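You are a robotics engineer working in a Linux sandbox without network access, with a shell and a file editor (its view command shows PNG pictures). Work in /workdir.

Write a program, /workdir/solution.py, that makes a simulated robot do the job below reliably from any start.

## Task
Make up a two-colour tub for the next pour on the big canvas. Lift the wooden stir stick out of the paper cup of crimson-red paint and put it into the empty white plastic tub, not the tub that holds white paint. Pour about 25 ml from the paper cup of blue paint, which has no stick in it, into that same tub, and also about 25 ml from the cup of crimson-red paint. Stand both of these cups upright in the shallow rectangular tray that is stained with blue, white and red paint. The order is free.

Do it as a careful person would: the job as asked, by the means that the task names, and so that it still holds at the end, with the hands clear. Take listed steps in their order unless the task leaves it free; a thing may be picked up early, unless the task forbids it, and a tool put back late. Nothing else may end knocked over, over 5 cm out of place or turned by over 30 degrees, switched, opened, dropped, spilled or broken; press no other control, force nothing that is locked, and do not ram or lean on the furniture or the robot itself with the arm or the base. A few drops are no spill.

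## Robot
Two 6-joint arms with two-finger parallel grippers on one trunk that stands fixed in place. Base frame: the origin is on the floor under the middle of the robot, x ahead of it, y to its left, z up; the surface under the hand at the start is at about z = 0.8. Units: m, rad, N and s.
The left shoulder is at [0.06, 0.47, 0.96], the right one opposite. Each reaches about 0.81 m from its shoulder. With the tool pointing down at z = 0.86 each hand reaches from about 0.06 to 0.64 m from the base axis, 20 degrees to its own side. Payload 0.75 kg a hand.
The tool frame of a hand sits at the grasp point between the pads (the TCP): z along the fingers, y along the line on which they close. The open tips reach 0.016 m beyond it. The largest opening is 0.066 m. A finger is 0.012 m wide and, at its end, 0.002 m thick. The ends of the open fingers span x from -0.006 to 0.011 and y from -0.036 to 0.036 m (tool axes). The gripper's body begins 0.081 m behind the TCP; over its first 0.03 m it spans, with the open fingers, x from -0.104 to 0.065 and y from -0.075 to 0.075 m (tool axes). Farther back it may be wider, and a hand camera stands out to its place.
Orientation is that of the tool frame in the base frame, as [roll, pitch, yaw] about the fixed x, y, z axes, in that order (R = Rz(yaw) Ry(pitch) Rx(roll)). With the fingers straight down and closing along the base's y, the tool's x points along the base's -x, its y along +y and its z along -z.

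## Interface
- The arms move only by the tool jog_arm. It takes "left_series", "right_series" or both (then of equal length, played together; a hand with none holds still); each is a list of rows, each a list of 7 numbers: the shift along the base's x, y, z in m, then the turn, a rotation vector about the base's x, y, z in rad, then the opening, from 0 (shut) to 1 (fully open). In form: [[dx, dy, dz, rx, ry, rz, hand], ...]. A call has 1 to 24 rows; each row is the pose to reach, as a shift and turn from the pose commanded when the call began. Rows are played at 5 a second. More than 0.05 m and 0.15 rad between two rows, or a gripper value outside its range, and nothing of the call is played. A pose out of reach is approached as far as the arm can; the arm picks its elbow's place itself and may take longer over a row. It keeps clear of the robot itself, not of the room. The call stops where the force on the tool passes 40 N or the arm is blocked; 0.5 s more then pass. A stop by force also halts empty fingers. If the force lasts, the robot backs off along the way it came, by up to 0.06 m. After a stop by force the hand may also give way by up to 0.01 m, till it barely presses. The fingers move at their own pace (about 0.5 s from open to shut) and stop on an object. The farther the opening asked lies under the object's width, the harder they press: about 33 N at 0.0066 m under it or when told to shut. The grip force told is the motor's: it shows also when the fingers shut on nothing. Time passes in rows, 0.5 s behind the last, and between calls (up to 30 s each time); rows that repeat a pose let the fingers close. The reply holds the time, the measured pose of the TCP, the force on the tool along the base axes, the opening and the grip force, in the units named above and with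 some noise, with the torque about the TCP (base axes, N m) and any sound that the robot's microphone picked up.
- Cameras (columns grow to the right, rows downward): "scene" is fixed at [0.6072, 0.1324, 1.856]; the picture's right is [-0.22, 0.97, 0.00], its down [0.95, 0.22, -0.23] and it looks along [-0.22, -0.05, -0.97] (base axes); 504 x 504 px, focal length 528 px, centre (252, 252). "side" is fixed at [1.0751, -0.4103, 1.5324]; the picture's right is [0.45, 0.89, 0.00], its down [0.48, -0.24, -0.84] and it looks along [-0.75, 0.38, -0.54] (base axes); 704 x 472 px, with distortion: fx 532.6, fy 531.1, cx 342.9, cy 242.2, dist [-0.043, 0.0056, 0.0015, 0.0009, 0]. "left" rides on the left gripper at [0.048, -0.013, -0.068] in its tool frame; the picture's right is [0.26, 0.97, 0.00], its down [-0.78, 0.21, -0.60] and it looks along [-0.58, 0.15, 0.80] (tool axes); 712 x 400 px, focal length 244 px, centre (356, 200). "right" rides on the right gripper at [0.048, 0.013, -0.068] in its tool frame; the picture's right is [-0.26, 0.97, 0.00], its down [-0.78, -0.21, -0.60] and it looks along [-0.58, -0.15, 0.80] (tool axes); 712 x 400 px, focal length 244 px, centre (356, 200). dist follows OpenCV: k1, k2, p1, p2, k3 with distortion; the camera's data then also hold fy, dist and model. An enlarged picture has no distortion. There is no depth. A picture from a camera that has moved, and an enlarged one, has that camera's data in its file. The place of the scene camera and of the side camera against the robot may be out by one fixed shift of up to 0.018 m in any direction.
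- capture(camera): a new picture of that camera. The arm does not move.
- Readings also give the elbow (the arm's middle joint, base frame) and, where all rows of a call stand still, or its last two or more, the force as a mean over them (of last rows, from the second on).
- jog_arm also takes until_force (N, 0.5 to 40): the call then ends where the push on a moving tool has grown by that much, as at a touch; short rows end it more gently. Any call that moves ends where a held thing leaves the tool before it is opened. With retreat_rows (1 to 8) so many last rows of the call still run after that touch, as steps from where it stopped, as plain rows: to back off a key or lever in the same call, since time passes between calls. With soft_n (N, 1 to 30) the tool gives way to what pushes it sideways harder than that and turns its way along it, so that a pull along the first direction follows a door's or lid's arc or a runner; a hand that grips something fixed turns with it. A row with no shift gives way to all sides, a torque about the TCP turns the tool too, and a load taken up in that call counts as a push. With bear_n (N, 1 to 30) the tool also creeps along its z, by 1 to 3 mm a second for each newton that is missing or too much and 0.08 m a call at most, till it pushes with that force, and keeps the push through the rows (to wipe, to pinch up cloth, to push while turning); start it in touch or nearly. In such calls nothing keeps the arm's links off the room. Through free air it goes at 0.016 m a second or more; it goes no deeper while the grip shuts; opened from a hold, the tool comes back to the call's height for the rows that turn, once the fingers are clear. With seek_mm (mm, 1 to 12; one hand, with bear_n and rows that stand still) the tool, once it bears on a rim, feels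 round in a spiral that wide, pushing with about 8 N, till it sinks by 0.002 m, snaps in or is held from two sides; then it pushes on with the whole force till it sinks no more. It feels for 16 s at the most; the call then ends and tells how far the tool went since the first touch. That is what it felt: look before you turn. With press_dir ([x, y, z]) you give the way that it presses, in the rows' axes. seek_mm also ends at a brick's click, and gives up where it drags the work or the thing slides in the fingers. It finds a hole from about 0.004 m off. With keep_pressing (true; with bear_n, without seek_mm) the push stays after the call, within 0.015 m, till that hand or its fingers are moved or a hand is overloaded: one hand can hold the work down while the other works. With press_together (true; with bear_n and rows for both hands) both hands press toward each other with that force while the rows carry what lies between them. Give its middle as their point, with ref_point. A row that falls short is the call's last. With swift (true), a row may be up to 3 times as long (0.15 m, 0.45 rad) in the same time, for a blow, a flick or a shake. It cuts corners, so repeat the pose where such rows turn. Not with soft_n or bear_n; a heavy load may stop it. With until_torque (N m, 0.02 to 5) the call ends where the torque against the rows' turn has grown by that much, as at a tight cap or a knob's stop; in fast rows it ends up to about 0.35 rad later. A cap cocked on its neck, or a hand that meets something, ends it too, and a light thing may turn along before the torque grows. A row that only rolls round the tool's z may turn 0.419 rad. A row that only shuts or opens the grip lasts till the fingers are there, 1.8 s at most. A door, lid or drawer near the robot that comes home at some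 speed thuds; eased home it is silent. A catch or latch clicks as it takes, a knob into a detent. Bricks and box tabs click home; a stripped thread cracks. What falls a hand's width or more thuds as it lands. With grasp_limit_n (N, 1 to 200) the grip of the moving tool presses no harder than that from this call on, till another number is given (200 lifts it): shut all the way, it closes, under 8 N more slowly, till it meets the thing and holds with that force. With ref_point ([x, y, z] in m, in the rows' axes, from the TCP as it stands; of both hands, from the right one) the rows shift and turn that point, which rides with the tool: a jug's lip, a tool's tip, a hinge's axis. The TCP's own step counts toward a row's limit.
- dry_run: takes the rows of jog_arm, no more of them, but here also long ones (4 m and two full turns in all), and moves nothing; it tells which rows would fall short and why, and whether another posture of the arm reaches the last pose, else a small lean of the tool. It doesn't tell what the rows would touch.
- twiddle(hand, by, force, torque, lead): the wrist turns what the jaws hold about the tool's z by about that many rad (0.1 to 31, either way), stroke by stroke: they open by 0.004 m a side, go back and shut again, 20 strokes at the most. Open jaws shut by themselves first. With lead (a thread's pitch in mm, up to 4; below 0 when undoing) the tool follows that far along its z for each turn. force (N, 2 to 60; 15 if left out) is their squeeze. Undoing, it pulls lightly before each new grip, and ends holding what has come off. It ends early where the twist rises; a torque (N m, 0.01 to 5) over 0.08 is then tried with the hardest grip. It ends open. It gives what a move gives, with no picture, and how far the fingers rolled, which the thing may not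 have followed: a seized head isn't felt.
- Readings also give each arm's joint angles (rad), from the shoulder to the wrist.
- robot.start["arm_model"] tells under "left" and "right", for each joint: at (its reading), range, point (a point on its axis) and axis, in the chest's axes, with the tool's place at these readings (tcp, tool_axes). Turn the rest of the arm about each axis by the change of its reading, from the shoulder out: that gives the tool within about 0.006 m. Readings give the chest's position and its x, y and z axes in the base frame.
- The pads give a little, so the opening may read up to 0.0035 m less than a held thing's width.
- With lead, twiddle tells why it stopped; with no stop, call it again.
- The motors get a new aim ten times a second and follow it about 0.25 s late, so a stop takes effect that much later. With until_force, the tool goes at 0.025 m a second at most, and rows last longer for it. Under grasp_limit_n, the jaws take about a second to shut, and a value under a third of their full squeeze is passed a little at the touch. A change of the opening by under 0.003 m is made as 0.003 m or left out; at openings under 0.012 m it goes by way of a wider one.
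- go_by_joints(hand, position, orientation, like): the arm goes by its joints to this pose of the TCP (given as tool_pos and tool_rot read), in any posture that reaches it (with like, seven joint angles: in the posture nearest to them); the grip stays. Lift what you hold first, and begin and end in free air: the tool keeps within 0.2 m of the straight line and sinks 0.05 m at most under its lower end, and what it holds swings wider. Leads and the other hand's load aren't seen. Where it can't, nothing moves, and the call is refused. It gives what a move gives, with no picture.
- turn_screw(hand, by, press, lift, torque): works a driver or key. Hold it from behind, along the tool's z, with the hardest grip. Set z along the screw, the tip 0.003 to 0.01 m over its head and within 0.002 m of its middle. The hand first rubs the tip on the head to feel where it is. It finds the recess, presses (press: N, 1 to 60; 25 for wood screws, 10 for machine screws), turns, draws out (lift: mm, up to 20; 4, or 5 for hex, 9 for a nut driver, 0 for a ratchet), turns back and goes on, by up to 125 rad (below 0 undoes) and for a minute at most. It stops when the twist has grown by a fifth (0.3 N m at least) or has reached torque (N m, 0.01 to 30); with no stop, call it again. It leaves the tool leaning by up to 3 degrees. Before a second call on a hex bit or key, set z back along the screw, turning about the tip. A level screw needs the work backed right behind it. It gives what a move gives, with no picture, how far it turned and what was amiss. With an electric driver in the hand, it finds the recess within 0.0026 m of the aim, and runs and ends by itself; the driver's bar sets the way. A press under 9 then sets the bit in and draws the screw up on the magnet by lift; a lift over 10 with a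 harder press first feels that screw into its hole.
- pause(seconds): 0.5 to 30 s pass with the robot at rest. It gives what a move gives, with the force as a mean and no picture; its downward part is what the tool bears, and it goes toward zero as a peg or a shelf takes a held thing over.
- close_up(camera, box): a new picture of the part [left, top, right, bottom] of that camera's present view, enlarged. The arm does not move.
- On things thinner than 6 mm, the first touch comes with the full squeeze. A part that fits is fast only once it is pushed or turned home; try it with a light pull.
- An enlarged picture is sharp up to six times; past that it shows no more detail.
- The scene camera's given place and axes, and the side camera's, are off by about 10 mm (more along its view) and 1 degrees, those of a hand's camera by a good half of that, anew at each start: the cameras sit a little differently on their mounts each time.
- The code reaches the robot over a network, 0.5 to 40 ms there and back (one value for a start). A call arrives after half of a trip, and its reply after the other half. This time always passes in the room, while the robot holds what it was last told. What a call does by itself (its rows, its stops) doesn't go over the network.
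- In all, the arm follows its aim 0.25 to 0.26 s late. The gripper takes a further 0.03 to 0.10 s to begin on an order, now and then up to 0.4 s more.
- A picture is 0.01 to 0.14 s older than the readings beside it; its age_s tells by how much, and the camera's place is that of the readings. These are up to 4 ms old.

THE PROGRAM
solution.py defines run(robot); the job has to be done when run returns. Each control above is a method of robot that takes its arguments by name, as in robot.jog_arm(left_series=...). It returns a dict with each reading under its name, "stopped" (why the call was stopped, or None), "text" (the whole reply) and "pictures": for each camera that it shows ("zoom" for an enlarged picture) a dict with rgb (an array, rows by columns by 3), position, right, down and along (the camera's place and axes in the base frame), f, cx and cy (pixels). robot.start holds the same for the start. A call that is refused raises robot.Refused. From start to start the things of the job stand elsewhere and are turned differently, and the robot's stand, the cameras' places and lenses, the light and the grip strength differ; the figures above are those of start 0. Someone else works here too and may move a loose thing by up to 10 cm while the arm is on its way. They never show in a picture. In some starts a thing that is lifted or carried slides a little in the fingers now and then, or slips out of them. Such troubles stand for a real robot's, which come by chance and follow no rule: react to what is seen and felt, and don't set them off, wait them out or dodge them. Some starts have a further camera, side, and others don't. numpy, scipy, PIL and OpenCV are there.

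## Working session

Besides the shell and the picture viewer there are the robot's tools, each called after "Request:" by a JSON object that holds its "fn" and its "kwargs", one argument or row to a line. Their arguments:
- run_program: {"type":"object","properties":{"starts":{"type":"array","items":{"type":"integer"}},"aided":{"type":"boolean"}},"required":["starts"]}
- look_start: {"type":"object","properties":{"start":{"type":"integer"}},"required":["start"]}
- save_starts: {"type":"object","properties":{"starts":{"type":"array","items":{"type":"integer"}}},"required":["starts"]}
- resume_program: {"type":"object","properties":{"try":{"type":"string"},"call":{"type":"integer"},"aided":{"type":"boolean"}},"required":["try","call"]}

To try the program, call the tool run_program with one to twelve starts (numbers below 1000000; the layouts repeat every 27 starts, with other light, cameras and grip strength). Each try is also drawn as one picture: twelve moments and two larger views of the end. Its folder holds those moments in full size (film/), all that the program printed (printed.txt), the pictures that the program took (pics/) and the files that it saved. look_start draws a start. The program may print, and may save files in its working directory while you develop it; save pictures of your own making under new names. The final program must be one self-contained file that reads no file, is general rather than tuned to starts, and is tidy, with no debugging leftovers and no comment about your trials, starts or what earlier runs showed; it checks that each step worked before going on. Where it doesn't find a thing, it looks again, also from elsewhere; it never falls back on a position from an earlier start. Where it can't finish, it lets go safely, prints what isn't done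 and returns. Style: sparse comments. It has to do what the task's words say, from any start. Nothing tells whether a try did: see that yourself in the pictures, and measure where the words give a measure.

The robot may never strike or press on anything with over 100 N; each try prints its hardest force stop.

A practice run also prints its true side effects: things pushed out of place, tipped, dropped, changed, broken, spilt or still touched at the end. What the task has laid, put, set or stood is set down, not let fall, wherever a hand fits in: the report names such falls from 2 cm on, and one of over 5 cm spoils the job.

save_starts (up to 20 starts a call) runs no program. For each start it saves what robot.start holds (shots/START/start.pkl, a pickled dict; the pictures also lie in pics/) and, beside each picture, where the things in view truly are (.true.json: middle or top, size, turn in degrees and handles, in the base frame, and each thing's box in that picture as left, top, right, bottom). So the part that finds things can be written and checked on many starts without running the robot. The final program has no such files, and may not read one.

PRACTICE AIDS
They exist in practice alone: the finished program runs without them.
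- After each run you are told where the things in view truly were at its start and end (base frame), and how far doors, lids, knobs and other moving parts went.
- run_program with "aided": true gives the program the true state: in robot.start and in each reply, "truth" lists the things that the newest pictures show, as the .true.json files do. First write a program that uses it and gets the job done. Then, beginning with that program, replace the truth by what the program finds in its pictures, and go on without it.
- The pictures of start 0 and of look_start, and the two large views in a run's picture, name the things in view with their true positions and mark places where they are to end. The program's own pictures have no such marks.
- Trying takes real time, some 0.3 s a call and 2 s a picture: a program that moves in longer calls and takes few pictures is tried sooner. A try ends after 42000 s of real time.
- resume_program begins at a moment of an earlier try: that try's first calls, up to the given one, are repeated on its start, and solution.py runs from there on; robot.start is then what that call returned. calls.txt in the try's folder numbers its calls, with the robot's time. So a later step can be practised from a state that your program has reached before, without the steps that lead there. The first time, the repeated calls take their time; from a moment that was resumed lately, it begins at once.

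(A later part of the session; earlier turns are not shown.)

View /workdir/m1.png

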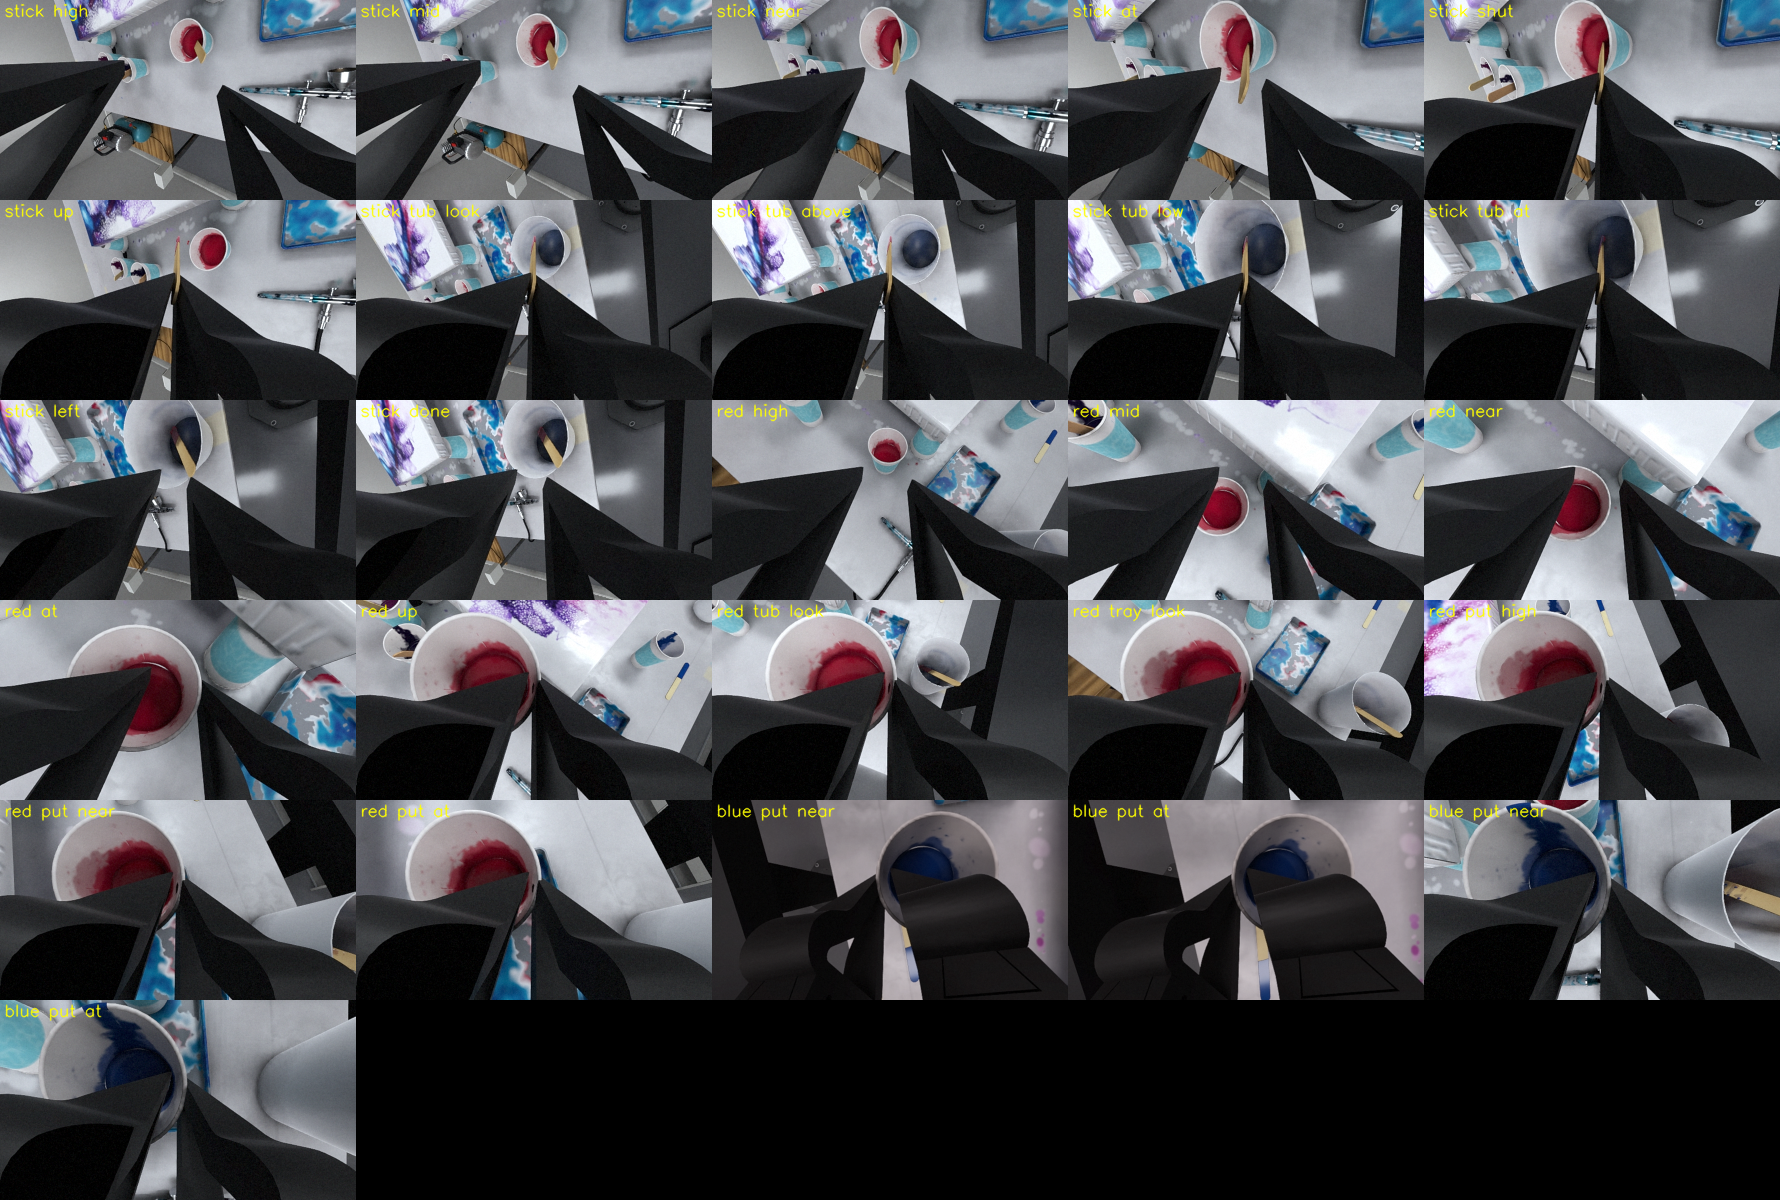

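View /workdir/m2.png

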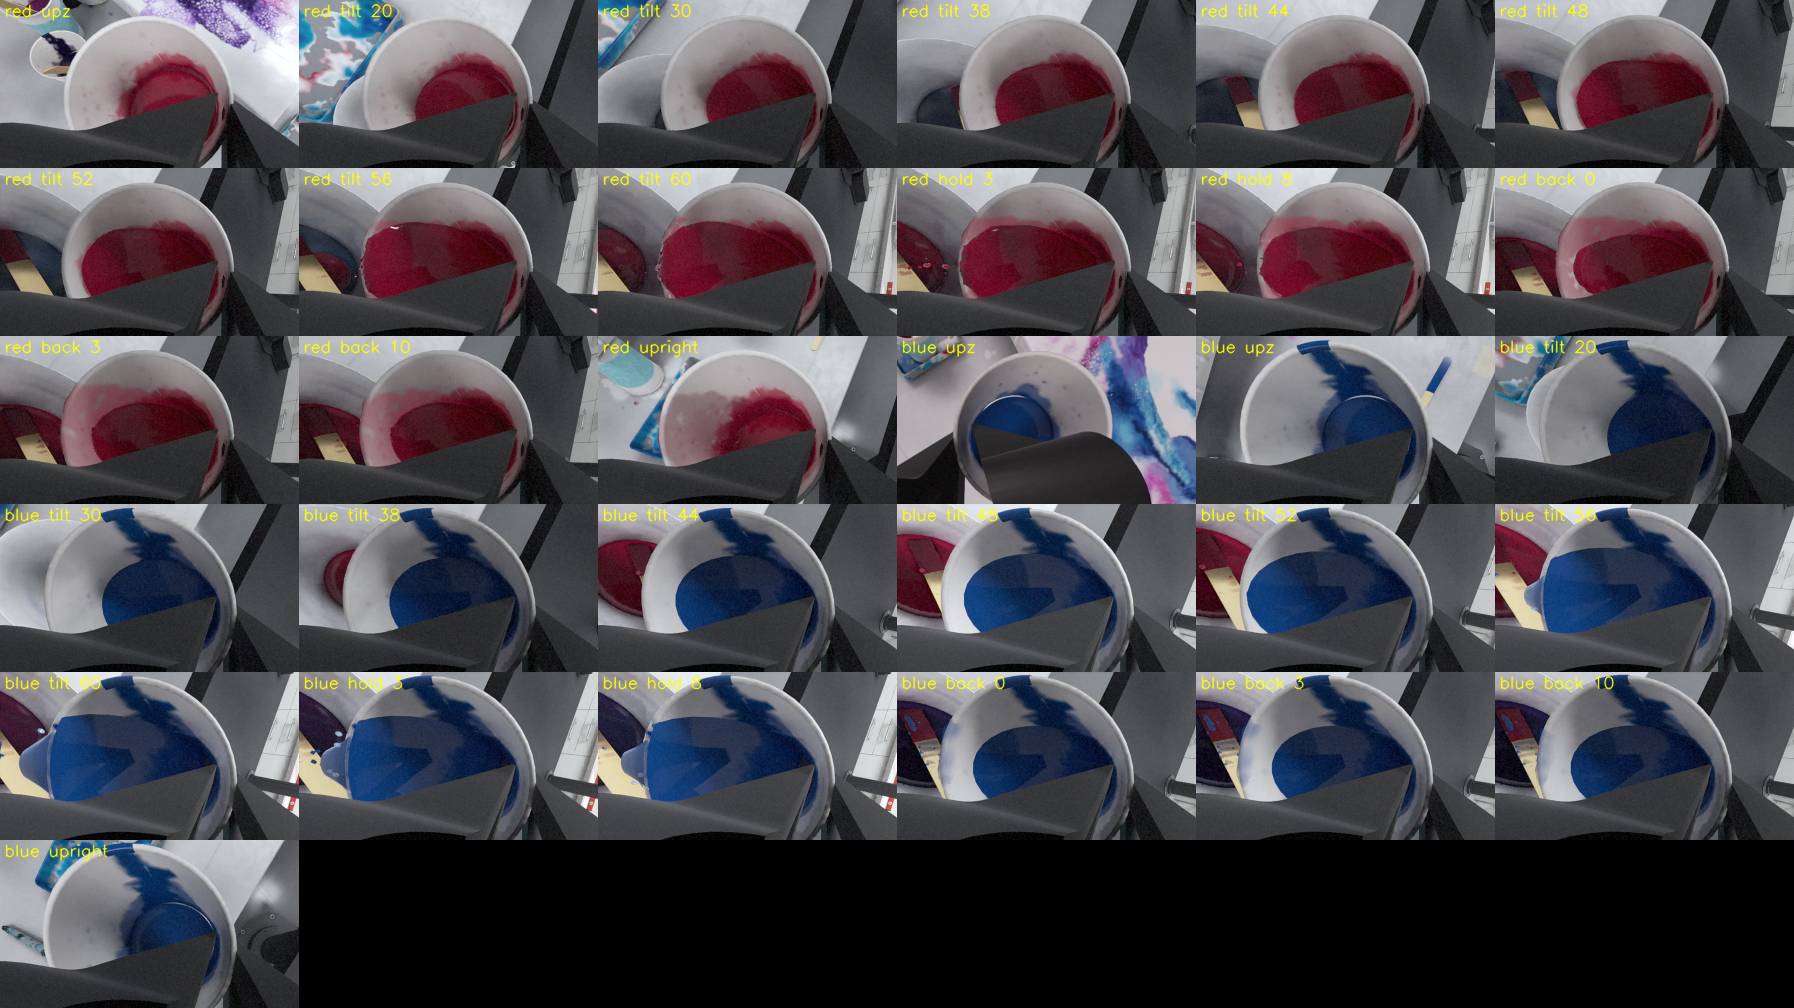

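```bash
cd /workdir && ls && cat dev/p1_base.py && cat dev/p2_arm.py
```

```text
dev
lay.py
m1.png
m2.png
mont.py
pics
runs
shots
solution.py
start0
"""Two-colour tub: stick into the empty tub, 25 ml each of blue and crimson, both cups into the tray.

A cup is wider than the jaws, so it is pinched by its wall with the hand camera looking into it.
The amount poured is measured from the paint's edge on the cup's wall.
"""
import math
from dataclasses import dataclass

import cv2
import numpy as np
from scipy.optimize import brentq, least_squares
from scipy.spatial.transform import Rotation

TABLE = 0.8
CUP_HEIGHT, CUP_RIM, CUP_FOOT = 0.078, 0.035, 0.025
TUB_HEIGHT, TUB_RIM = 0.108, 0.0535
TRAY_SIZE, TRAY_HEIGHT, TRAY_FLOOR = (0.19, 0.125), 0.022, 0.002
STICK_LENGTH, STICK_WIDTH = 0.15, 0.015
CANVAS_SIZE, CANVAS_HEIGHT = (0.61, 0.457), 0.108
DOSE = 25.0

UP = np.array([0.0, 0.0, 1.0])


class Trouble(Exception):
    """A step did not work out."""


# ---------------------------------------------------------------- geometry

def rx(a):
    c, s = math.cos(a), math.sin(a)
    return np.array([[1, 0, 0], [0, c, -s], [0, s, c]])


def ry(a):
    c, s = math.cos(a), math.sin(a)
    return np.array([[c, 0, s], [0, 1, 0], [-s, 0, c]])


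def rz(a):
    c, s = math.cos(a), math.sin(a)
    return np.array([[c, -s, 0], [s, c, 0], [0, 0, 1]])


def rot(v):
    return cv2.Rodrigues(np.asarray(v, float))[0]


def rotvec(R):
    return Rotation.from_matrix(R).as_rotvec()


def norm(v):
    return float(np.linalg.norm(v))


def unit(v):
    return np.asarray(v, float) / norm(v)


def wrap(a):
    return (a + math.pi) % (2 * math.pi) - math.pi


def heading(v):
    return math.atan2(v[1], v[0])


def at_height(p, z):
    return np.array([p[0], p[1], z])


def align(a, b):
    """The least rotation that takes direction a to direction b."""
    c = np.cross(a, b)
    return rot(c / max(norm(c), 1e-12) * math.atan2(norm(c), np.dot(a, b)))


def circle(n):
    a = np.arange(n) * 2 * math.pi / n
    return np.stack([np.cos(a), np.sin(a), 0 * a], 1)


@dataclass
class Pose:
    p: np.ndarray
    R: np.ndarray

    def __matmul__(self, other):
        return Pose(self.p + self.R @ other.p, self.R @ other.R)

    def inv(self):
        return Pose(-self.R.T @ self.p, self.R.T)

    def apply(self, points):
        return np.asarray(points) @ self.R.T + self.p

    def shifted(self, d):
        return Pose(self.p + d, self.R)


def tool_frame(azimuth, pitch, roll):
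    """Fingers toward azimuth, pitched down; roll pi puts the hand camera on top."""
    return rz(azimuth) @ ry(pitch) @ rx(roll) @ ry(math.pi / 2)


# ---------------------------------------------------------------- arms

JOINTS = [0, 1, 3, 4, 5, 6]


class Kinematics:
    def __init__(self, start, hand):
        model = start["arm_model"][hand]
        points = np.array(model["point"])
        self.shoulder = np.array(start["chest position"]) + points[1]
        self.upper = norm(points[3] - points[1])
        self.fore = norm(points[5] - points[3])
        self.hand = norm(np.array(model["tcp"]) - points[5])
        self.sign = round(model["axis"][0][2])
        self.low, self.high = np.array(model["range"])[JOINTS].T
        elbow = rz(-self.sign * model["at"][0]) @ (points[3] - points[1])
        self.bend = math.atan2(elbow[0], elbow[2]) - model["at"][1]

    def forward(self, q):
        turn = rz(self.sign * q[0])
        fore = turn @ ry(q[1] + q[2] - math.pi / 2)
        wrist = self.shoulder + turn @ ry(q[1] + self.bend)[:, 2] * self.upper + fore[:, 0] * self.fore
        R = fore @ rx(self.sign * q[3]) @ tool_frame(0, q[4], self.sign * q[5])
        return Pose(wrist + R[:, 2] * self.hand, R)

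    def inverse(self, pose):
        """Joint angles with the wrist bent down, well away from stops and singular postures."""
        w = pose.p - pose.R[:, 2] * self.hand - self.shoulder
        c = (w @ w - self.upper ** 2 - self.fore ** 2) / (2 * self.upper * self.fore)
        if not -1 < c < math.cos(0.4):
            return None
        knee, azimuth = math.acos(c), heading(w)
        lean = math.atan2(math.hypot(w[0], w[1]), w[2]) - math.atan2(
            self.fore * math.sin(knee), self.upper + self.fore * c)
        M = (rz(azimuth) @ ry(lean + knee - math.pi / 2)).T @ pose.R @ ry(-math.pi / 2)
        q = np.array([self.sign * azimuth, lean - self.bend, knee + self.bend,
                      self.sign * math.atan2(M[1, 0], -M[2, 0]), math.acos(np.clip(M[0, 0], -1, 1)),
                      self.sign * math.atan2(M[0, 1], M[0, 2])])
        ok = q[4] > 0.15 and np.all(q > self.low + 0.03) and np.all(q < self.high - 0.03)
        return q if ok else None

    def ease(self, q):
        """How far a posture is from the arm's limits: 1 is comfortable, 0 barely usable."""
        if q is None:
            return -1.0
        stops = min(np.min(q - self.low), np.min(self.high - q))
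        return min(1.0, (q[2] - self.bend - 0.5) / 0.4, (q[4] - 0.3) / 0.3, (stops - 0.12) / 0.2,
                   (2.2 - abs(q[3])) / 0.4)


class Arm:
    def __init__(self, robot, hand):
        self.robot, self.hand = robot, hand
        self.kin = Kinematics(robot.start, hand)
        self.side = -self.kin.sign
        self.twist = np.zeros(3)
        self.opening = 1.0
        self.read(robot.start)
        self.aim = self.q.copy()

    def read(self, reply):
        self.q = np.array(reply[self.hand + "_joint angles"])[JOINTS]
        self.width = reply[self.hand + "_gripper_width"]
        self.reading = Pose(np.array(reply[self.hand + "_tool_pos"]),
                            Rotation.from_euler("xyz", reply[self.hand + "_tool_rot"]).as_matrix())
        DBG.reply(self, reply)  #D

    @property
    def pose(self):
        """The reading, corrected by the twist that the hand camera has revealed."""
        return Pose(self.reading.p, self.reading.R @ rot(self.twist))

    def solve(self, pose):
        return self.kin.inverse(Pose(pose.p, pose.R @ rot(-self.twist)))

    def pose_at(self, q):
        return self.kin.forward(q) @ Pose(np.zeros(3), rot(self.twist))

    def ease(self, pose):
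        return self.kin.ease(self.solve(pose))

    def lag(self, q):
        """Where friction leaves each joint against its aim: when it rises, when it falls."""
        tool = self.kin.forward(q)
        reach = norm((tool.p - tool.R[:, 2] * 0.15 - self.kin.shoulder)[:2])
        return (np.array([-0.003, 0.002, 0.002, -0.002, -0.003, -0.003]),
                np.array([0.003, 0.02 + 0.06 * reach, 0.012, 0.002, 0.003, 0.003]))

    def send(self, aims, **options):
        origin = self.kin.forward(self.aim)
        rows = []
        for aim in aims:
            pose = self.kin.forward(aim)
            rows.append([*(pose.p - origin.p).tolist(), *rotvec(pose.R @ origin.R.T).tolist(), self.opening])
        reply = self.robot.jog_arm(**{self.hand + "_series": rows}, **options)
        self.aim = aims[-1]
        self.read(reply)
        if reply["stopped"]:
            self.aim = self.q.copy()
            raise Trouble(f"the {self.hand} arm was stopped: {reply['stopped']}")

    def follow(self, path):
        """Play joint postures, leading each joint by its friction lag."""
        path = np.array(path)
        lag, last, aims = self.q - self.aim, self.q, [self.aim]
        for i, q in enumerate(path):
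            ahead = path[min(i + 2, len(path) - 1)] - last
            rising, falling = self.lag(q)
            goal = np.where(ahead > 0.002, rising, np.where(ahead < -0.002, falling, lag))
            lag = goal if i == len(path) - 1 else lag + np.clip(goal - lag, -0.025, 0.025)
            last = q
            aims += self.split(aims[-1], q - lag)
        rows = aims[1:]
        for part in np.array_split(np.array(rows), math.ceil(len(rows) / 24)):
            self.send(list(part))

    def split(self, a, b):
        A, B = self.kin.forward(a), self.kin.forward(b)
        n = max(1, math.ceil(max(norm(B.p - A.p) / 0.042, norm(rotvec(B.R @ A.R.T)) / 0.135)))
        return [a + (b - a) * k / n for k in range(1, n + 1)]

    def postures(self, poses):
        path = [self.solve(pose) for pose in poses]
        if any(q is None for q in path) or np.abs(np.diff([self.q] + path, axis=0)).max() > 0.6:
            raise Trouble(f"the {self.hand} arm cannot follow this path")
        return path

    def glide(self, goal, step=0.015):
        self.follow(self.postures(straight(self.pose, goal, step)))

    def settle(self, goal, within=0.002):
        """Nudge the aim until the readings agree with the goal."""
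        q = self.postures([goal])[0]
        for _ in range(5):
            if norm(self.pose.p - goal.p) < within and norm(rotvec(self.pose.R @ goal.R.T)) < 0.02:
                return
            rising, falling = self.lag(q)
            miss, lag = q - self.q, self.q - self.aim
            back = np.where(miss > 0, np.maximum(lag - rising - 0.008, 0), np.minimum(lag - falling + 0.008, 0))
            aim = self.aim + miss + np.where(np.abs(miss) > 0.002, back, 0)
            self.send(self.split(self.aim, (self.aim + aim) / 2) + self.split((self.aim + aim) / 2, aim))

    def reach(self, goal, step=0.015, within=0.002):
        self.glide(goal, step)
        self.settle(goal, within)
        DBG.miss(self, goal)  #D

    def swing(self, q, pace=1.0):
        """Move by the joints."""
        far = max(norm(self.kin.forward(q).p - self.reading.p) / 0.03, np.abs(q - self.q).max() / 0.1)
        self.follow([self.q + (q - self.q) * s for s in eased(far / pace)])

    def park(self):
        self.swing(np.array([-0.3, -0.3, 1.5, 0.0, 1.8, 1.2]))

    def grip(self, opening, force=None, rows=3):
        self.opening = opening
        self.send([self.aim] * rows, **({"grasp_limit_n": force} if force else {}))

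    def wait(self, seconds):
        self.read(self.robot.pause(seconds=seconds))


def eased(steps):
    """Fractions of a move that starts and ends gently."""
    n = max(2, math.ceil(steps * 1.3))
    s = np.arange(1, n + 1) / n
    return s - 0.6 * np.sin(2 * math.pi * s) / (2 * math.pi)


def straight(a, b, step):
    turn = rotvec(b.R @ a.R.T)
    return [Pose(a.p + (b.p - a.p) * s, rot(turn * s) @ a.R)
            for s in eased(max(norm(b.p - a.p) / step, norm(turn) / (4 * step)))]
```

```bash
cd /workdir && cat dev/p3_plan.py && cat dev/dbg.py && cat dev/e4.py && cat dev/data.py && cat lay.py mont.py && ls dev runs
```

```text
# ---------------------------------------------------------------- planning

CARRY_HEIGHT = TABLE + 0.215
PINCH_OPENING, PINCH_DEPTH = 0.5, 0.011
TAPER = math.atan2(CUP_RIM - CUP_FOOT, CUP_HEIGHT)
CUP_POINTS = np.vstack([circle(12) * CUP_RIM, circle(12) * (CUP_RIM + CUP_FOOT) / 2 - UP * CUP_HEIGHT / 2,
                        circle(12) * CUP_FOOT - UP * CUP_HEIGHT])


def lattice(xs, ys, zs):
    return np.array([(x, y, z) for x in xs for y in ys for z in zs])


BODY_POINTS = np.vstack([
    lattice((-0.022, 0.025), np.linspace(-0.075, 0.075, 7), (-0.078, -0.11)),
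    lattice((-0.106, -0.083, -0.06), (-0.022, 0.022), (-0.095, -0.135)),
    lattice((0.04, 0.065), (-0.025, 0.025), (-0.065, -0.09)),
    lattice((-0.035, 0.035), (-0.035, 0.035), (-0.14, -0.17, -0.2, -0.23))])


def hand_points(width):
    sections = ((0.016, -0.006, 0.011, 0.003), (-0.005, -0.011, 0.015, 0.012),
                (-0.03, -0.018, 0.021, 0.024), (-0.055, -0.024, 0.026, 0.033))
    fingers = [(x, s * (width / 2 + y), z) for z, x0, x1, thick in sections
               for x in (x0, x1) for y in (0, thick) for s in (-1, 1)]
    return np.vstack([BODY_POINTS, fingers])


@dataclass
class Solid:
    """An upright cylinder, or with half-sizes a rounded box, that stands on the table."""
    centre: np.ndarray
    top: float
    radius: float = 0.0
    half: tuple = (0.0, 0.0)
    yaw: float = 0.0

    def distance(self, points):
        d = np.abs((points[:, :2] - self.centre[:2]) @ rz(self.yaw)[:2, :2]) - self.half
        flat = np.linalg.norm(np.maximum(d, 0), axis=1) + np.minimum(d.max(1), 0) - self.radius
        over = points[:, 2] - self.top
        return np.hypot(np.maximum(flat, 0), np.maximum(over, 0)) + np.minimum(np.maximum(flat, over), 0)


def clearance(points, solids):
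    return min([float(s.distance(points).min()) for s in solids] + [1.0])


def merit(arm, poses, solids, points):
    """Over 0 where all poses can be reached without touching anything; 1 where that is easy."""
    ease = min(arm.ease(pose) for pose in poses)
    if ease < 0:
        return -1.0
    gap = clearance(np.vstack([pose.apply(points) for pose in poses]), solids)
    return min(0.3 + 0.7 * ease, (gap - 0.008) / 0.027)


def bearing(arm, p):
    return heading(p - arm.kin.shoulder)


def azimuths(arm, p):
    """Ways for the fingers to point at p that keep the wrist's roll on one side of its stop."""
    return bearing(arm, p) - arm.side * np.radians(np.arange(10, 131, 8))


def raised(arm, pose, z):
    """The pose at height z, drawn toward the shoulder as far as the reach demands."""
    inward = unit(at_height(arm.kin.shoulder - (pose.p - pose.R[:, 2] * arm.kin.hand), 0))
    for pull in np.arange(0, 0.15, 0.005):
        goal = Pose(at_height(pose.p, z) + inward * pull, pose.R)
        q = arm.solve(goal)
        if q is not None and q[2] - arm.kin.bend > 0.62:
            break
    return goal


def sweep(arm, a, b, step=0.02):
    """Poses from a to b round the shoulder, turning about the vertical so that a cup stays upright."""
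    origin = at_height(arm.kin.shoulder, 0)
    polar = []
    for pose in (a, b):
        wrist = pose.p - pose.R[:, 2] * arm.kin.hand - origin
        polar.append(np.array([heading(wrist), norm(wrist[:2]), wrist[2],
                               wrap(heading(pose.R[:, 1]) - heading(wrist) - math.pi / 2 - math.pi)]))
    change = polar[1] - polar[0]
    yaw = change[0] + change[3]
    rest = rotvec((rz(yaw) @ a.R).T @ b.R)
    poses = []
    for s in eased(max(norm(b.p - a.p) / step, abs(yaw) / (4 * step), norm(rest) / (4 * step))):
        azimuth, radius, z, _ = polar[0] + change * s
        R = rz(yaw * s) @ a.R @ rot(rest * s)
        poses.append(Pose(origin + rz(azimuth) @ [radius, 0, z] + R[:, 2] * arm.kin.hand, R))
    return poses


def pinch_hold(arm, pitch):
    """The tool in the cup's frame (origin amid the rim, x the way the fingers point)."""
    return Pose(np.array([0.003, -arm.side * 0.030, -PINCH_DEPTH]),
                rx(arm.side * TAPER) @ tool_frame(0, pitch, math.pi))


def best(options):
    options = list(options)
    return max(options, key=lambda option: option[0]) if options else (-1.0, None)


def plan_stand(arm, hold, rim, solids):
    """Azimuth for taking up or setting down a cup whose rim's middle is at rim."""
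    hand = hand_points(PINCH_OPENING * 0.066)
    load = np.vstack([hand, hold.inv().apply(CUP_POINTS)])
    options = []
    for azimuth in azimuths(arm, rim):
        low = Pose(rim, rz(azimuth)) @ hold
        score = merit(arm, [low, low.shifted(UP * 0.04)], solids, hand)
        if score > 0:
            way = straight(low.shifted(UP * 0.04), raised(arm, low, CARRY_HEIGHT), 0.06)
            score = min(score, 0.5 + merit(arm, way, solids, load))
        options.append((score - 0.05 * abs(azimuth - bearing(arm, rim) + arm.side * 0.5), azimuth))
    return best(options)


def pour_pose(arm, hold, tub, azimuth, tilt):
    """The tool's pose with the cup tilted and its lip over the tub, as low as is safe."""
    R = rz(azimuth) @ rx(-arm.side * tilt)
    lip = np.array([0, arm.side * CUP_RIM, 0])
    drop = -((CUP_POINTS - lip) @ R.T)[:, 2].min()
    target = tub - rz(azimuth)[:, 1] * arm.side * 0.006 + UP * (0.028 + drop)
    return Pose(target - R @ lip, R) @ hold


def plan_pour(arm, hold, tub, solids):
    options = []
    for azimuth in azimuths(arm, tub):
        poses = [pour_pose(arm, hold, tub, azimuth, tilt) for tilt in np.radians([0, 20, 40, 60, 82])]
        score = merit(arm, poses, solids, hand_points(0.01))
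        options.append((score - 0.05 * abs(azimuth - bearing(arm, tub) + arm.side * 0.5), azimuth))
    return best(options)


import pickle
class DBG:
    pics=[]; joints=[]; truth={}; t=0
    @classmethod
    def note(c,reply):
        for t in reply.get('truth',[]) or []: c.truth[t['name']]=t
        c.t=reply.get('t',c.t)
    @classmethod
    def reply(c,arm,reply):
        c.note(reply)
        if hasattr(arm,'aim'): c.joints.append((arm.hand,arm.q.copy(),arm.aim.copy(),reply[arm.hand+'_contact_force'],arm.width,reply[arm.hand+'_finger_force']))
        extra=[l for l in reply['text'].split('\n') if not l.startswith(('left_','right_','chest','t:','left joints','right joints'))]
        if extra: c.log('REPLY',extra)
    @classmethod
    def miss(c,arm,goal):
        d=(arm.pose.p-goal.p)*1000
        if norm(d)>4: c.log('miss',d.round(1))
    @classmethod
    def log(c,*a):
        np.set_printoptions(suppress=True,linewidth=220,precision=4)
        with open('log.txt','a') as f: print('%6.1f'%c.t,*a,file=f)
    @classmethod
    def pic(c,tag,reply,arm=None,**more):
        c.note(reply)
        name,p=next(iter(reply['pictures'].items())); p=dict(p)
        p['rgb']=cv2.imencode('.png',p['rgb'])[1].tobytes()
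        d=dict(tag=tag,pic=p,t=c.t,truth=dict(c.truth),**more)
        if arm: d.update(hand=arm.hand,p=arm.reading.p,R=arm.reading.R,q=arm.q,width=arm.width,twist=arm.twist.copy())
        c.pics.append(d)
    @classmethod
    def save(c,robot):
        st={k:v for k,v in robot.start.items()}
        pickle.dump(dict(pics=c.pics,joints=c.joints,start=st),open('data.pkl','wb'))

def proj(p,X):
    d=np.array(X)-p['position']; z=d@p['along']
    return p['cx']+p['f']*(d@p['right'])/z, p['cy']+p['f']*(d@p['down'])/z, z
def run(robot):
    try: job(robot)
    except Trouble as e: print('TROUBLE',e)
    finally: DBG.save(robot)
def job(robot):
    L,Rt=Arm(robot,'left'),Arm(robot,'right')
    T=DBG.truth
    c=lambda n,z:at_height(T[n]['centre'],z)
    def zoom(tag,X,size):
        p=robot.start['pictures']['scene']; u,v,z=proj(p,X); h=int(size*p['f']/z)
        u=int(np.clip(u,h,504-h)); v=int(np.clip(v,h,504-h))
        DBG.pic(tag,robot.close_up(camera='scene',box=[u-h,v-h,u+h,v+h]))
    def shot(tag,A,**k): DBG.pic(tag,robot.capture(camera=A.hand),A,**k)
    def hzoom(tag,A,**k):
        b=[90,0,390,260] if A.side>0 else [322,0,622,260]
        DBG.pic(tag,robot.close_up(camera=A.hand,box=b),A,**k)
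    def look(A,R,target,pix,z):
        pic=robot.start['pictures'][A.hand]; R0=Rotation.from_euler('xyz',robot.start[A.hand+'_tool_rot']).as_matrix()
        o=R@R0.T@(pic['position']-robot.start[A.hand+'_tool_pos'])
        d=R@R0.T@(pic['along']+(pix[0]*A.side*pic['right']+pix[1]*pic['down'])/pic['f'])
        cam=target-d*(target[2]-z-o[2])/d[2]
        return raised(A,Pose(cam-o,R),z)
    def carry(A,goal): A.follow(A.postures(sweep(A,A.pose,goal)))
    L.park(); Rt.park()
    DBG.pic('scene',robot.capture(camera='scene'))
    N=dict(red='magenta paint cup',blue='blue paint cup',tub='used mixing tub',tray='drip tray')
    for k,z,s in [('red',.88,.09),('blue',.87,.07),('tub',.89,.09),('tray',.81,.13)]: zoom('scene '+k,c(N[k],z),s)
    canvas=Solid(np.array([0.85,T[N['red']]['centre'][1]-0.377]),.908,0,(.2285,.305))
    def solids(*names): return [canvas]+[Solid(c(N[n],0),.908 if n=='tub' else .88,.055 if n=='tub' else .035) for n in names]
    # stick
    def stick_pose():
        k=T['magenta stir stick']; d=rz(np.radians(k['yaw']))@ry(-np.radians(k['tilt']))[:,0]
        top=np.array(k['centre'])+d*0.075
        if np.dot((top-c(N['red'],0))[:2],d[:2])<0: print('flip?')
        return Pose(top-d*0.012,tool_frame(heading(-d),np.radians(k['tilt']),-math.pi/2))
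    g=stick_pose()
    L.swing(L.solve(raised(L,g.shifted(-g.R[:,2]*0.06),1.03))); shot('stick high',L)
    g=stick_pose()
    L.reach(g.shifted(-g.R[:,2]*0.04+UP*0.04)); shot('stick mid',L)
    L.opening=0.45
    g=stick_pose()
    L.reach(g.shifted(-g.R[:,2]*0.04)); shot('stick near',L)
    L.reach(g,0.008); shot('stick at',L)
    L.grip(0,15,5); shot('stick shut',L); DBG.log('stick width',L.width)
    L.glide(raised(L,g,1.05),0.012); shot('stick up',L)
    tub=c(N['tub'],.908); az=bearing(L,tub)
    R=tool_frame(az,np.radians(64),-math.pi/2)
    L.swing(L.solve(look(L,R,tub,(0,-100),1.06))); shot('stick tub look',L)
    tub=c(N['tub'],.908)
    foot=at_height(tub,.806)+rz(az)[:,0]*0.02
    put=Pose(foot-R[:,2]*0.138,R)
    L.reach(put.shifted(UP*0.13)); shot('stick tub above',L)
    L.reach(put.shifted(UP*0.04),0.012); shot('stick tub low',L)
    L.reach(put,0.008); shot('stick tub at',L); DBG.log('stick',T['magenta stir stick'])
    L.grip(0.3); L.glide(put.shifted(-R[:,2]*0.05),0.01); shot('stick left',L); DBG.log('stick',T['magenta stir stick'])
    L.glide(raised(L,L.pose,1.02)); shot('stick done',L)
    def pick(A,name,hold,az):
        A.opening=PINCH_OPENING
        g=Pose(c(N[name],.878),rz(az))@hold
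        A.swing(A.solve(look(A,g.R,c(N[name],.878),(-10,-110),1.0))); shot(name+' high',A)
        g=Pose(c(N[name],.878),rz(az))@hold
        A.reach(g.shifted(UP*0.085)); shot(name+' mid',A)
        A.reach(g.shifted(UP*0.04),0.01); shot(name+' near',A)
        A.reach(g,0.008); shot(name+' at',A)
        A.grip(0,20,6); shot(name+' shut',A); DBG.log(name,'width',A.width,T[N[name]])
        A.glide(g.shifted(UP*0.04),0.008); A.glide(raised(A,g,CARRY_HEIGHT),0.012)
        shot(name+' up',A); hzoom(name+' upz',A); DBG.log(name,'width',A.width,T[N[name]])
    def put(A,name,hold,az,rim):
        g=Pose(rim,rz(az))@hold
        carry(A,raised(A,g,CARRY_HEIGHT)); shot(name+' put high',A)
        A.reach(g.shifted(UP*0.04),0.012); shot(name+' put near',A)
        A.reach(g,0.006); shot(name+' put at',A); DBG.log(name,'down',T[N[name]])
        A.grip(PINCH_OPENING); A.glide(g.shifted(UP*0.04),0.008); shot(name+' left',A); A.glide(raised(A,g,CARRY_HEIGHT)); shot(name+' done',A)
    for i,name in enumerate(['red','blue']):
        ob=solids('tub','blue' if name=='red' else 'red')
        def plan(A): return best((plan_stand(A,pinch_hold(A,p),c(N[name],.878),ob)[0]-0.3*abs(p-1.05),p) for p in np.radians([45,50,56,62,70]))
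        m,pit=plan(L)
        if m<0.35:
            L.park()
            m,pit=plan(Rt); hold=pinch_hold(Rt,pit)
            pick(Rt,name,hold,plan_stand(Rt,hold,c(N[name],.878),ob)[1])
            spots=[np.array([x,y,.878]) for x in (.36,.4,.44,.48) for y in (-.1,-.06,-.02,.02)]
            trs=Solid(c(N['tray'],0),.9,0,(.095,.0625),np.radians(T[N['tray']]['yaw']))
            _,spot=best((min(plan_stand(Rt,hold,s,ob)[0],plan_stand(L,pinch_hold(L,1.0),s,ob)[0],(clearance(s[None]-UP*.05,ob+[trs])-.04)/.04),s) for s in spots)
            DBG.log('relay',_,spot)
            put(Rt,name,hold,plan_stand(Rt,hold,spot,ob)[1],spot); Rt.park()
            m,pit=plan(L)
        hold=pinch_hold(L,pit); DBG.log(name,'pitch',np.degrees(pit),m)
        pick(L,name,hold,plan_stand(L,hold,c(N[name],.878),ob)[1])
        tub=c(N['tub'],.908); az=plan_pour(L,hold,tub,ob)[1]
        P=lambda t:pour_pose(L,hold,tub,az,np.radians(t))
        carry(L,look(L,P(0).R,tub,(100,-95),1.04)); shot(name+' tub look',L)
        tub=c(N['tub'],.908)
        carry(L,P(0)); t0=0
        def tilt(t,rate=3):
            nonlocal t0
            L.follow(L.postures([P(t0+(t-t0)*s) for s in eased(abs(t-t0)/rate)])); t0=t
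        for t in [20,30,38,44,48,52,56,60]:
            tilt(t); L.wait(1.5)
            if t<=38: shot(f'{name} tiltfull {t}',L)
            hzoom(f'{name} tilt {t}',L)
        for w in (3,8): L.wait(w); hzoom(f'{name} hold {w}',L)
        tilt(50); hzoom(f'{name} back 0',L)
        for w in (3,10): L.wait(w); hzoom(f'{name} back {w}',L)
        tilt(0); hzoom(f'{name} upright',L); DBG.log(name,'width',L.width,T[N[name]])
        tray=c(N['tray'],.88); ax=rz(np.radians(T[N['tray']]['yaw']))[:,0]
        slots=sorted([tray+ax*.043,tray-ax*.043],key=lambda p:-norm(p-L.kin.shoulder))
        carry(L,look(L,(rz(bearing(L,tray)-0.6)@hold.R),at_height(tray,.81),(90,-100),CARRY_HEIGHT)); shot(name+' tray look',L)
        tray=c(N['tray'],.88); ax=rz(np.radians(T[N['tray']]['yaw']))[:,0]
        slots=sorted([tray+ax*.043,tray-ax*.043],key=lambda p:-norm(p-L.kin.shoulder))
        slot=slots[0] if i==0 else max(slots,key=lambda s:norm(s-c(N['red'],.88)))
        ob=solids('tub','blue' if name=='red' else 'red')
        put(L,name,hold,plan_stand(L,hold,slot,ob)[1],slot)
        L.park()
        DBG.pic('scene after '+name,robot.capture(camera='scene'))
        zoom('after '+name,c(N[name],.87),.06); zoom('tub after '+name,c(N['tub'],.86),.09)
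import pickle,cv2,numpy as np,glob,sys
sys.path.append('/workdir')
from mont import mont
def load(path):
    D=pickle.load(open(path+'/data.pkl','rb'))
    for d in D['pics']: d['pic']['rgb']=cv2.imdecode(np.frombuffer(d['pic']['rgb'],np.uint8),1)
    return D
def show(D,f,out,cols,scale,gamma=1.0):
    S=[d for d in D['pics'] if f(d['tag'])]
    mont([(255*(d['pic']['rgb'][...,::-1]/255.)**gamma).astype(np.uint8) for d in S],out,cols,scale,[d['tag'] for d in S])
import json,glob,pickle
def truth(s):
    T={}
    for f in glob.glob(f'shots/{s}/pics/*.true.json'):
        for t in json.load(open(f))['things']: T[t['name']]=t
    return T
if __name__=='__main__':
  for s in range(40):
    T=truth(s)
    st=pickle.load(open(f'shots/{s}/start.pkl','rb'))
    f=lambda n:'%.3f %.3f'%tuple(T[n]['centre'][:2]) if n in T else '-'
    k=T['magenta stir stick']
    print(s, 'S' if 'side' in st['pictures'] else '-', 'tub',f('used mixing tub'),'blue',f('blue paint cup'),'red',f('magenta paint cup'),'tray',f('drip tray'),T['drip tray']['yaw'],'stk',k['yaw'],k['tilt'],k['foot_top_z'],'wh',f('white paint tub'),'ab',f('airbrush'),'up',f('upturned paper cup'), T['used mixing tub']['foot_top_z'], st['left_tool_pos'][:2], st['right_tool_pos'][:2])
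import sys,cv2,numpy as np
def mont(files,out,cols,scale=1.0,labels=None):
    ims=[cv2.imread(f) if isinstance(f,str) else f for f in files]
    ims=[cv2.resize(i,None,fx=scale,fy=scale,interpolation=cv2.INTER_AREA if scale<1 else cv2.INTER_CUBIC) for i in ims]
    h=max(i.shape[0] for i in ims);w=max(i.shape[1] for i in ims)
    rows=(len(ims)+cols-1)//cols
    M=np.zeros((rows*h,cols*w,3),np.uint8)
    for k,i in enumerate(ims):
        i=i.copy()
        if labels: cv2.putText(i,str(labels[k]),(4,16),0,0.55,(0,255,255),1,cv2.LINE_AA)
        M[(k//cols)*h:(k//cols)*h+i.shape[0],(k%cols)*w:(k%cols)*w+i.shape[1]]=i
    cv2.imwrite(out,M)
dev:
arm0.py
base.py
data.py
dbg.py
e1.py
e2.py
e3.py
e4.py
p1_base.py
p2_arm.py
p3_plan.py
t1.py
t2.py

runs:
003_start0
004_start0
005_start0
005_start2
005_start7
006_start0
006_start2
007_start0
007_start4
008_start0
008_start4
009_start4
```

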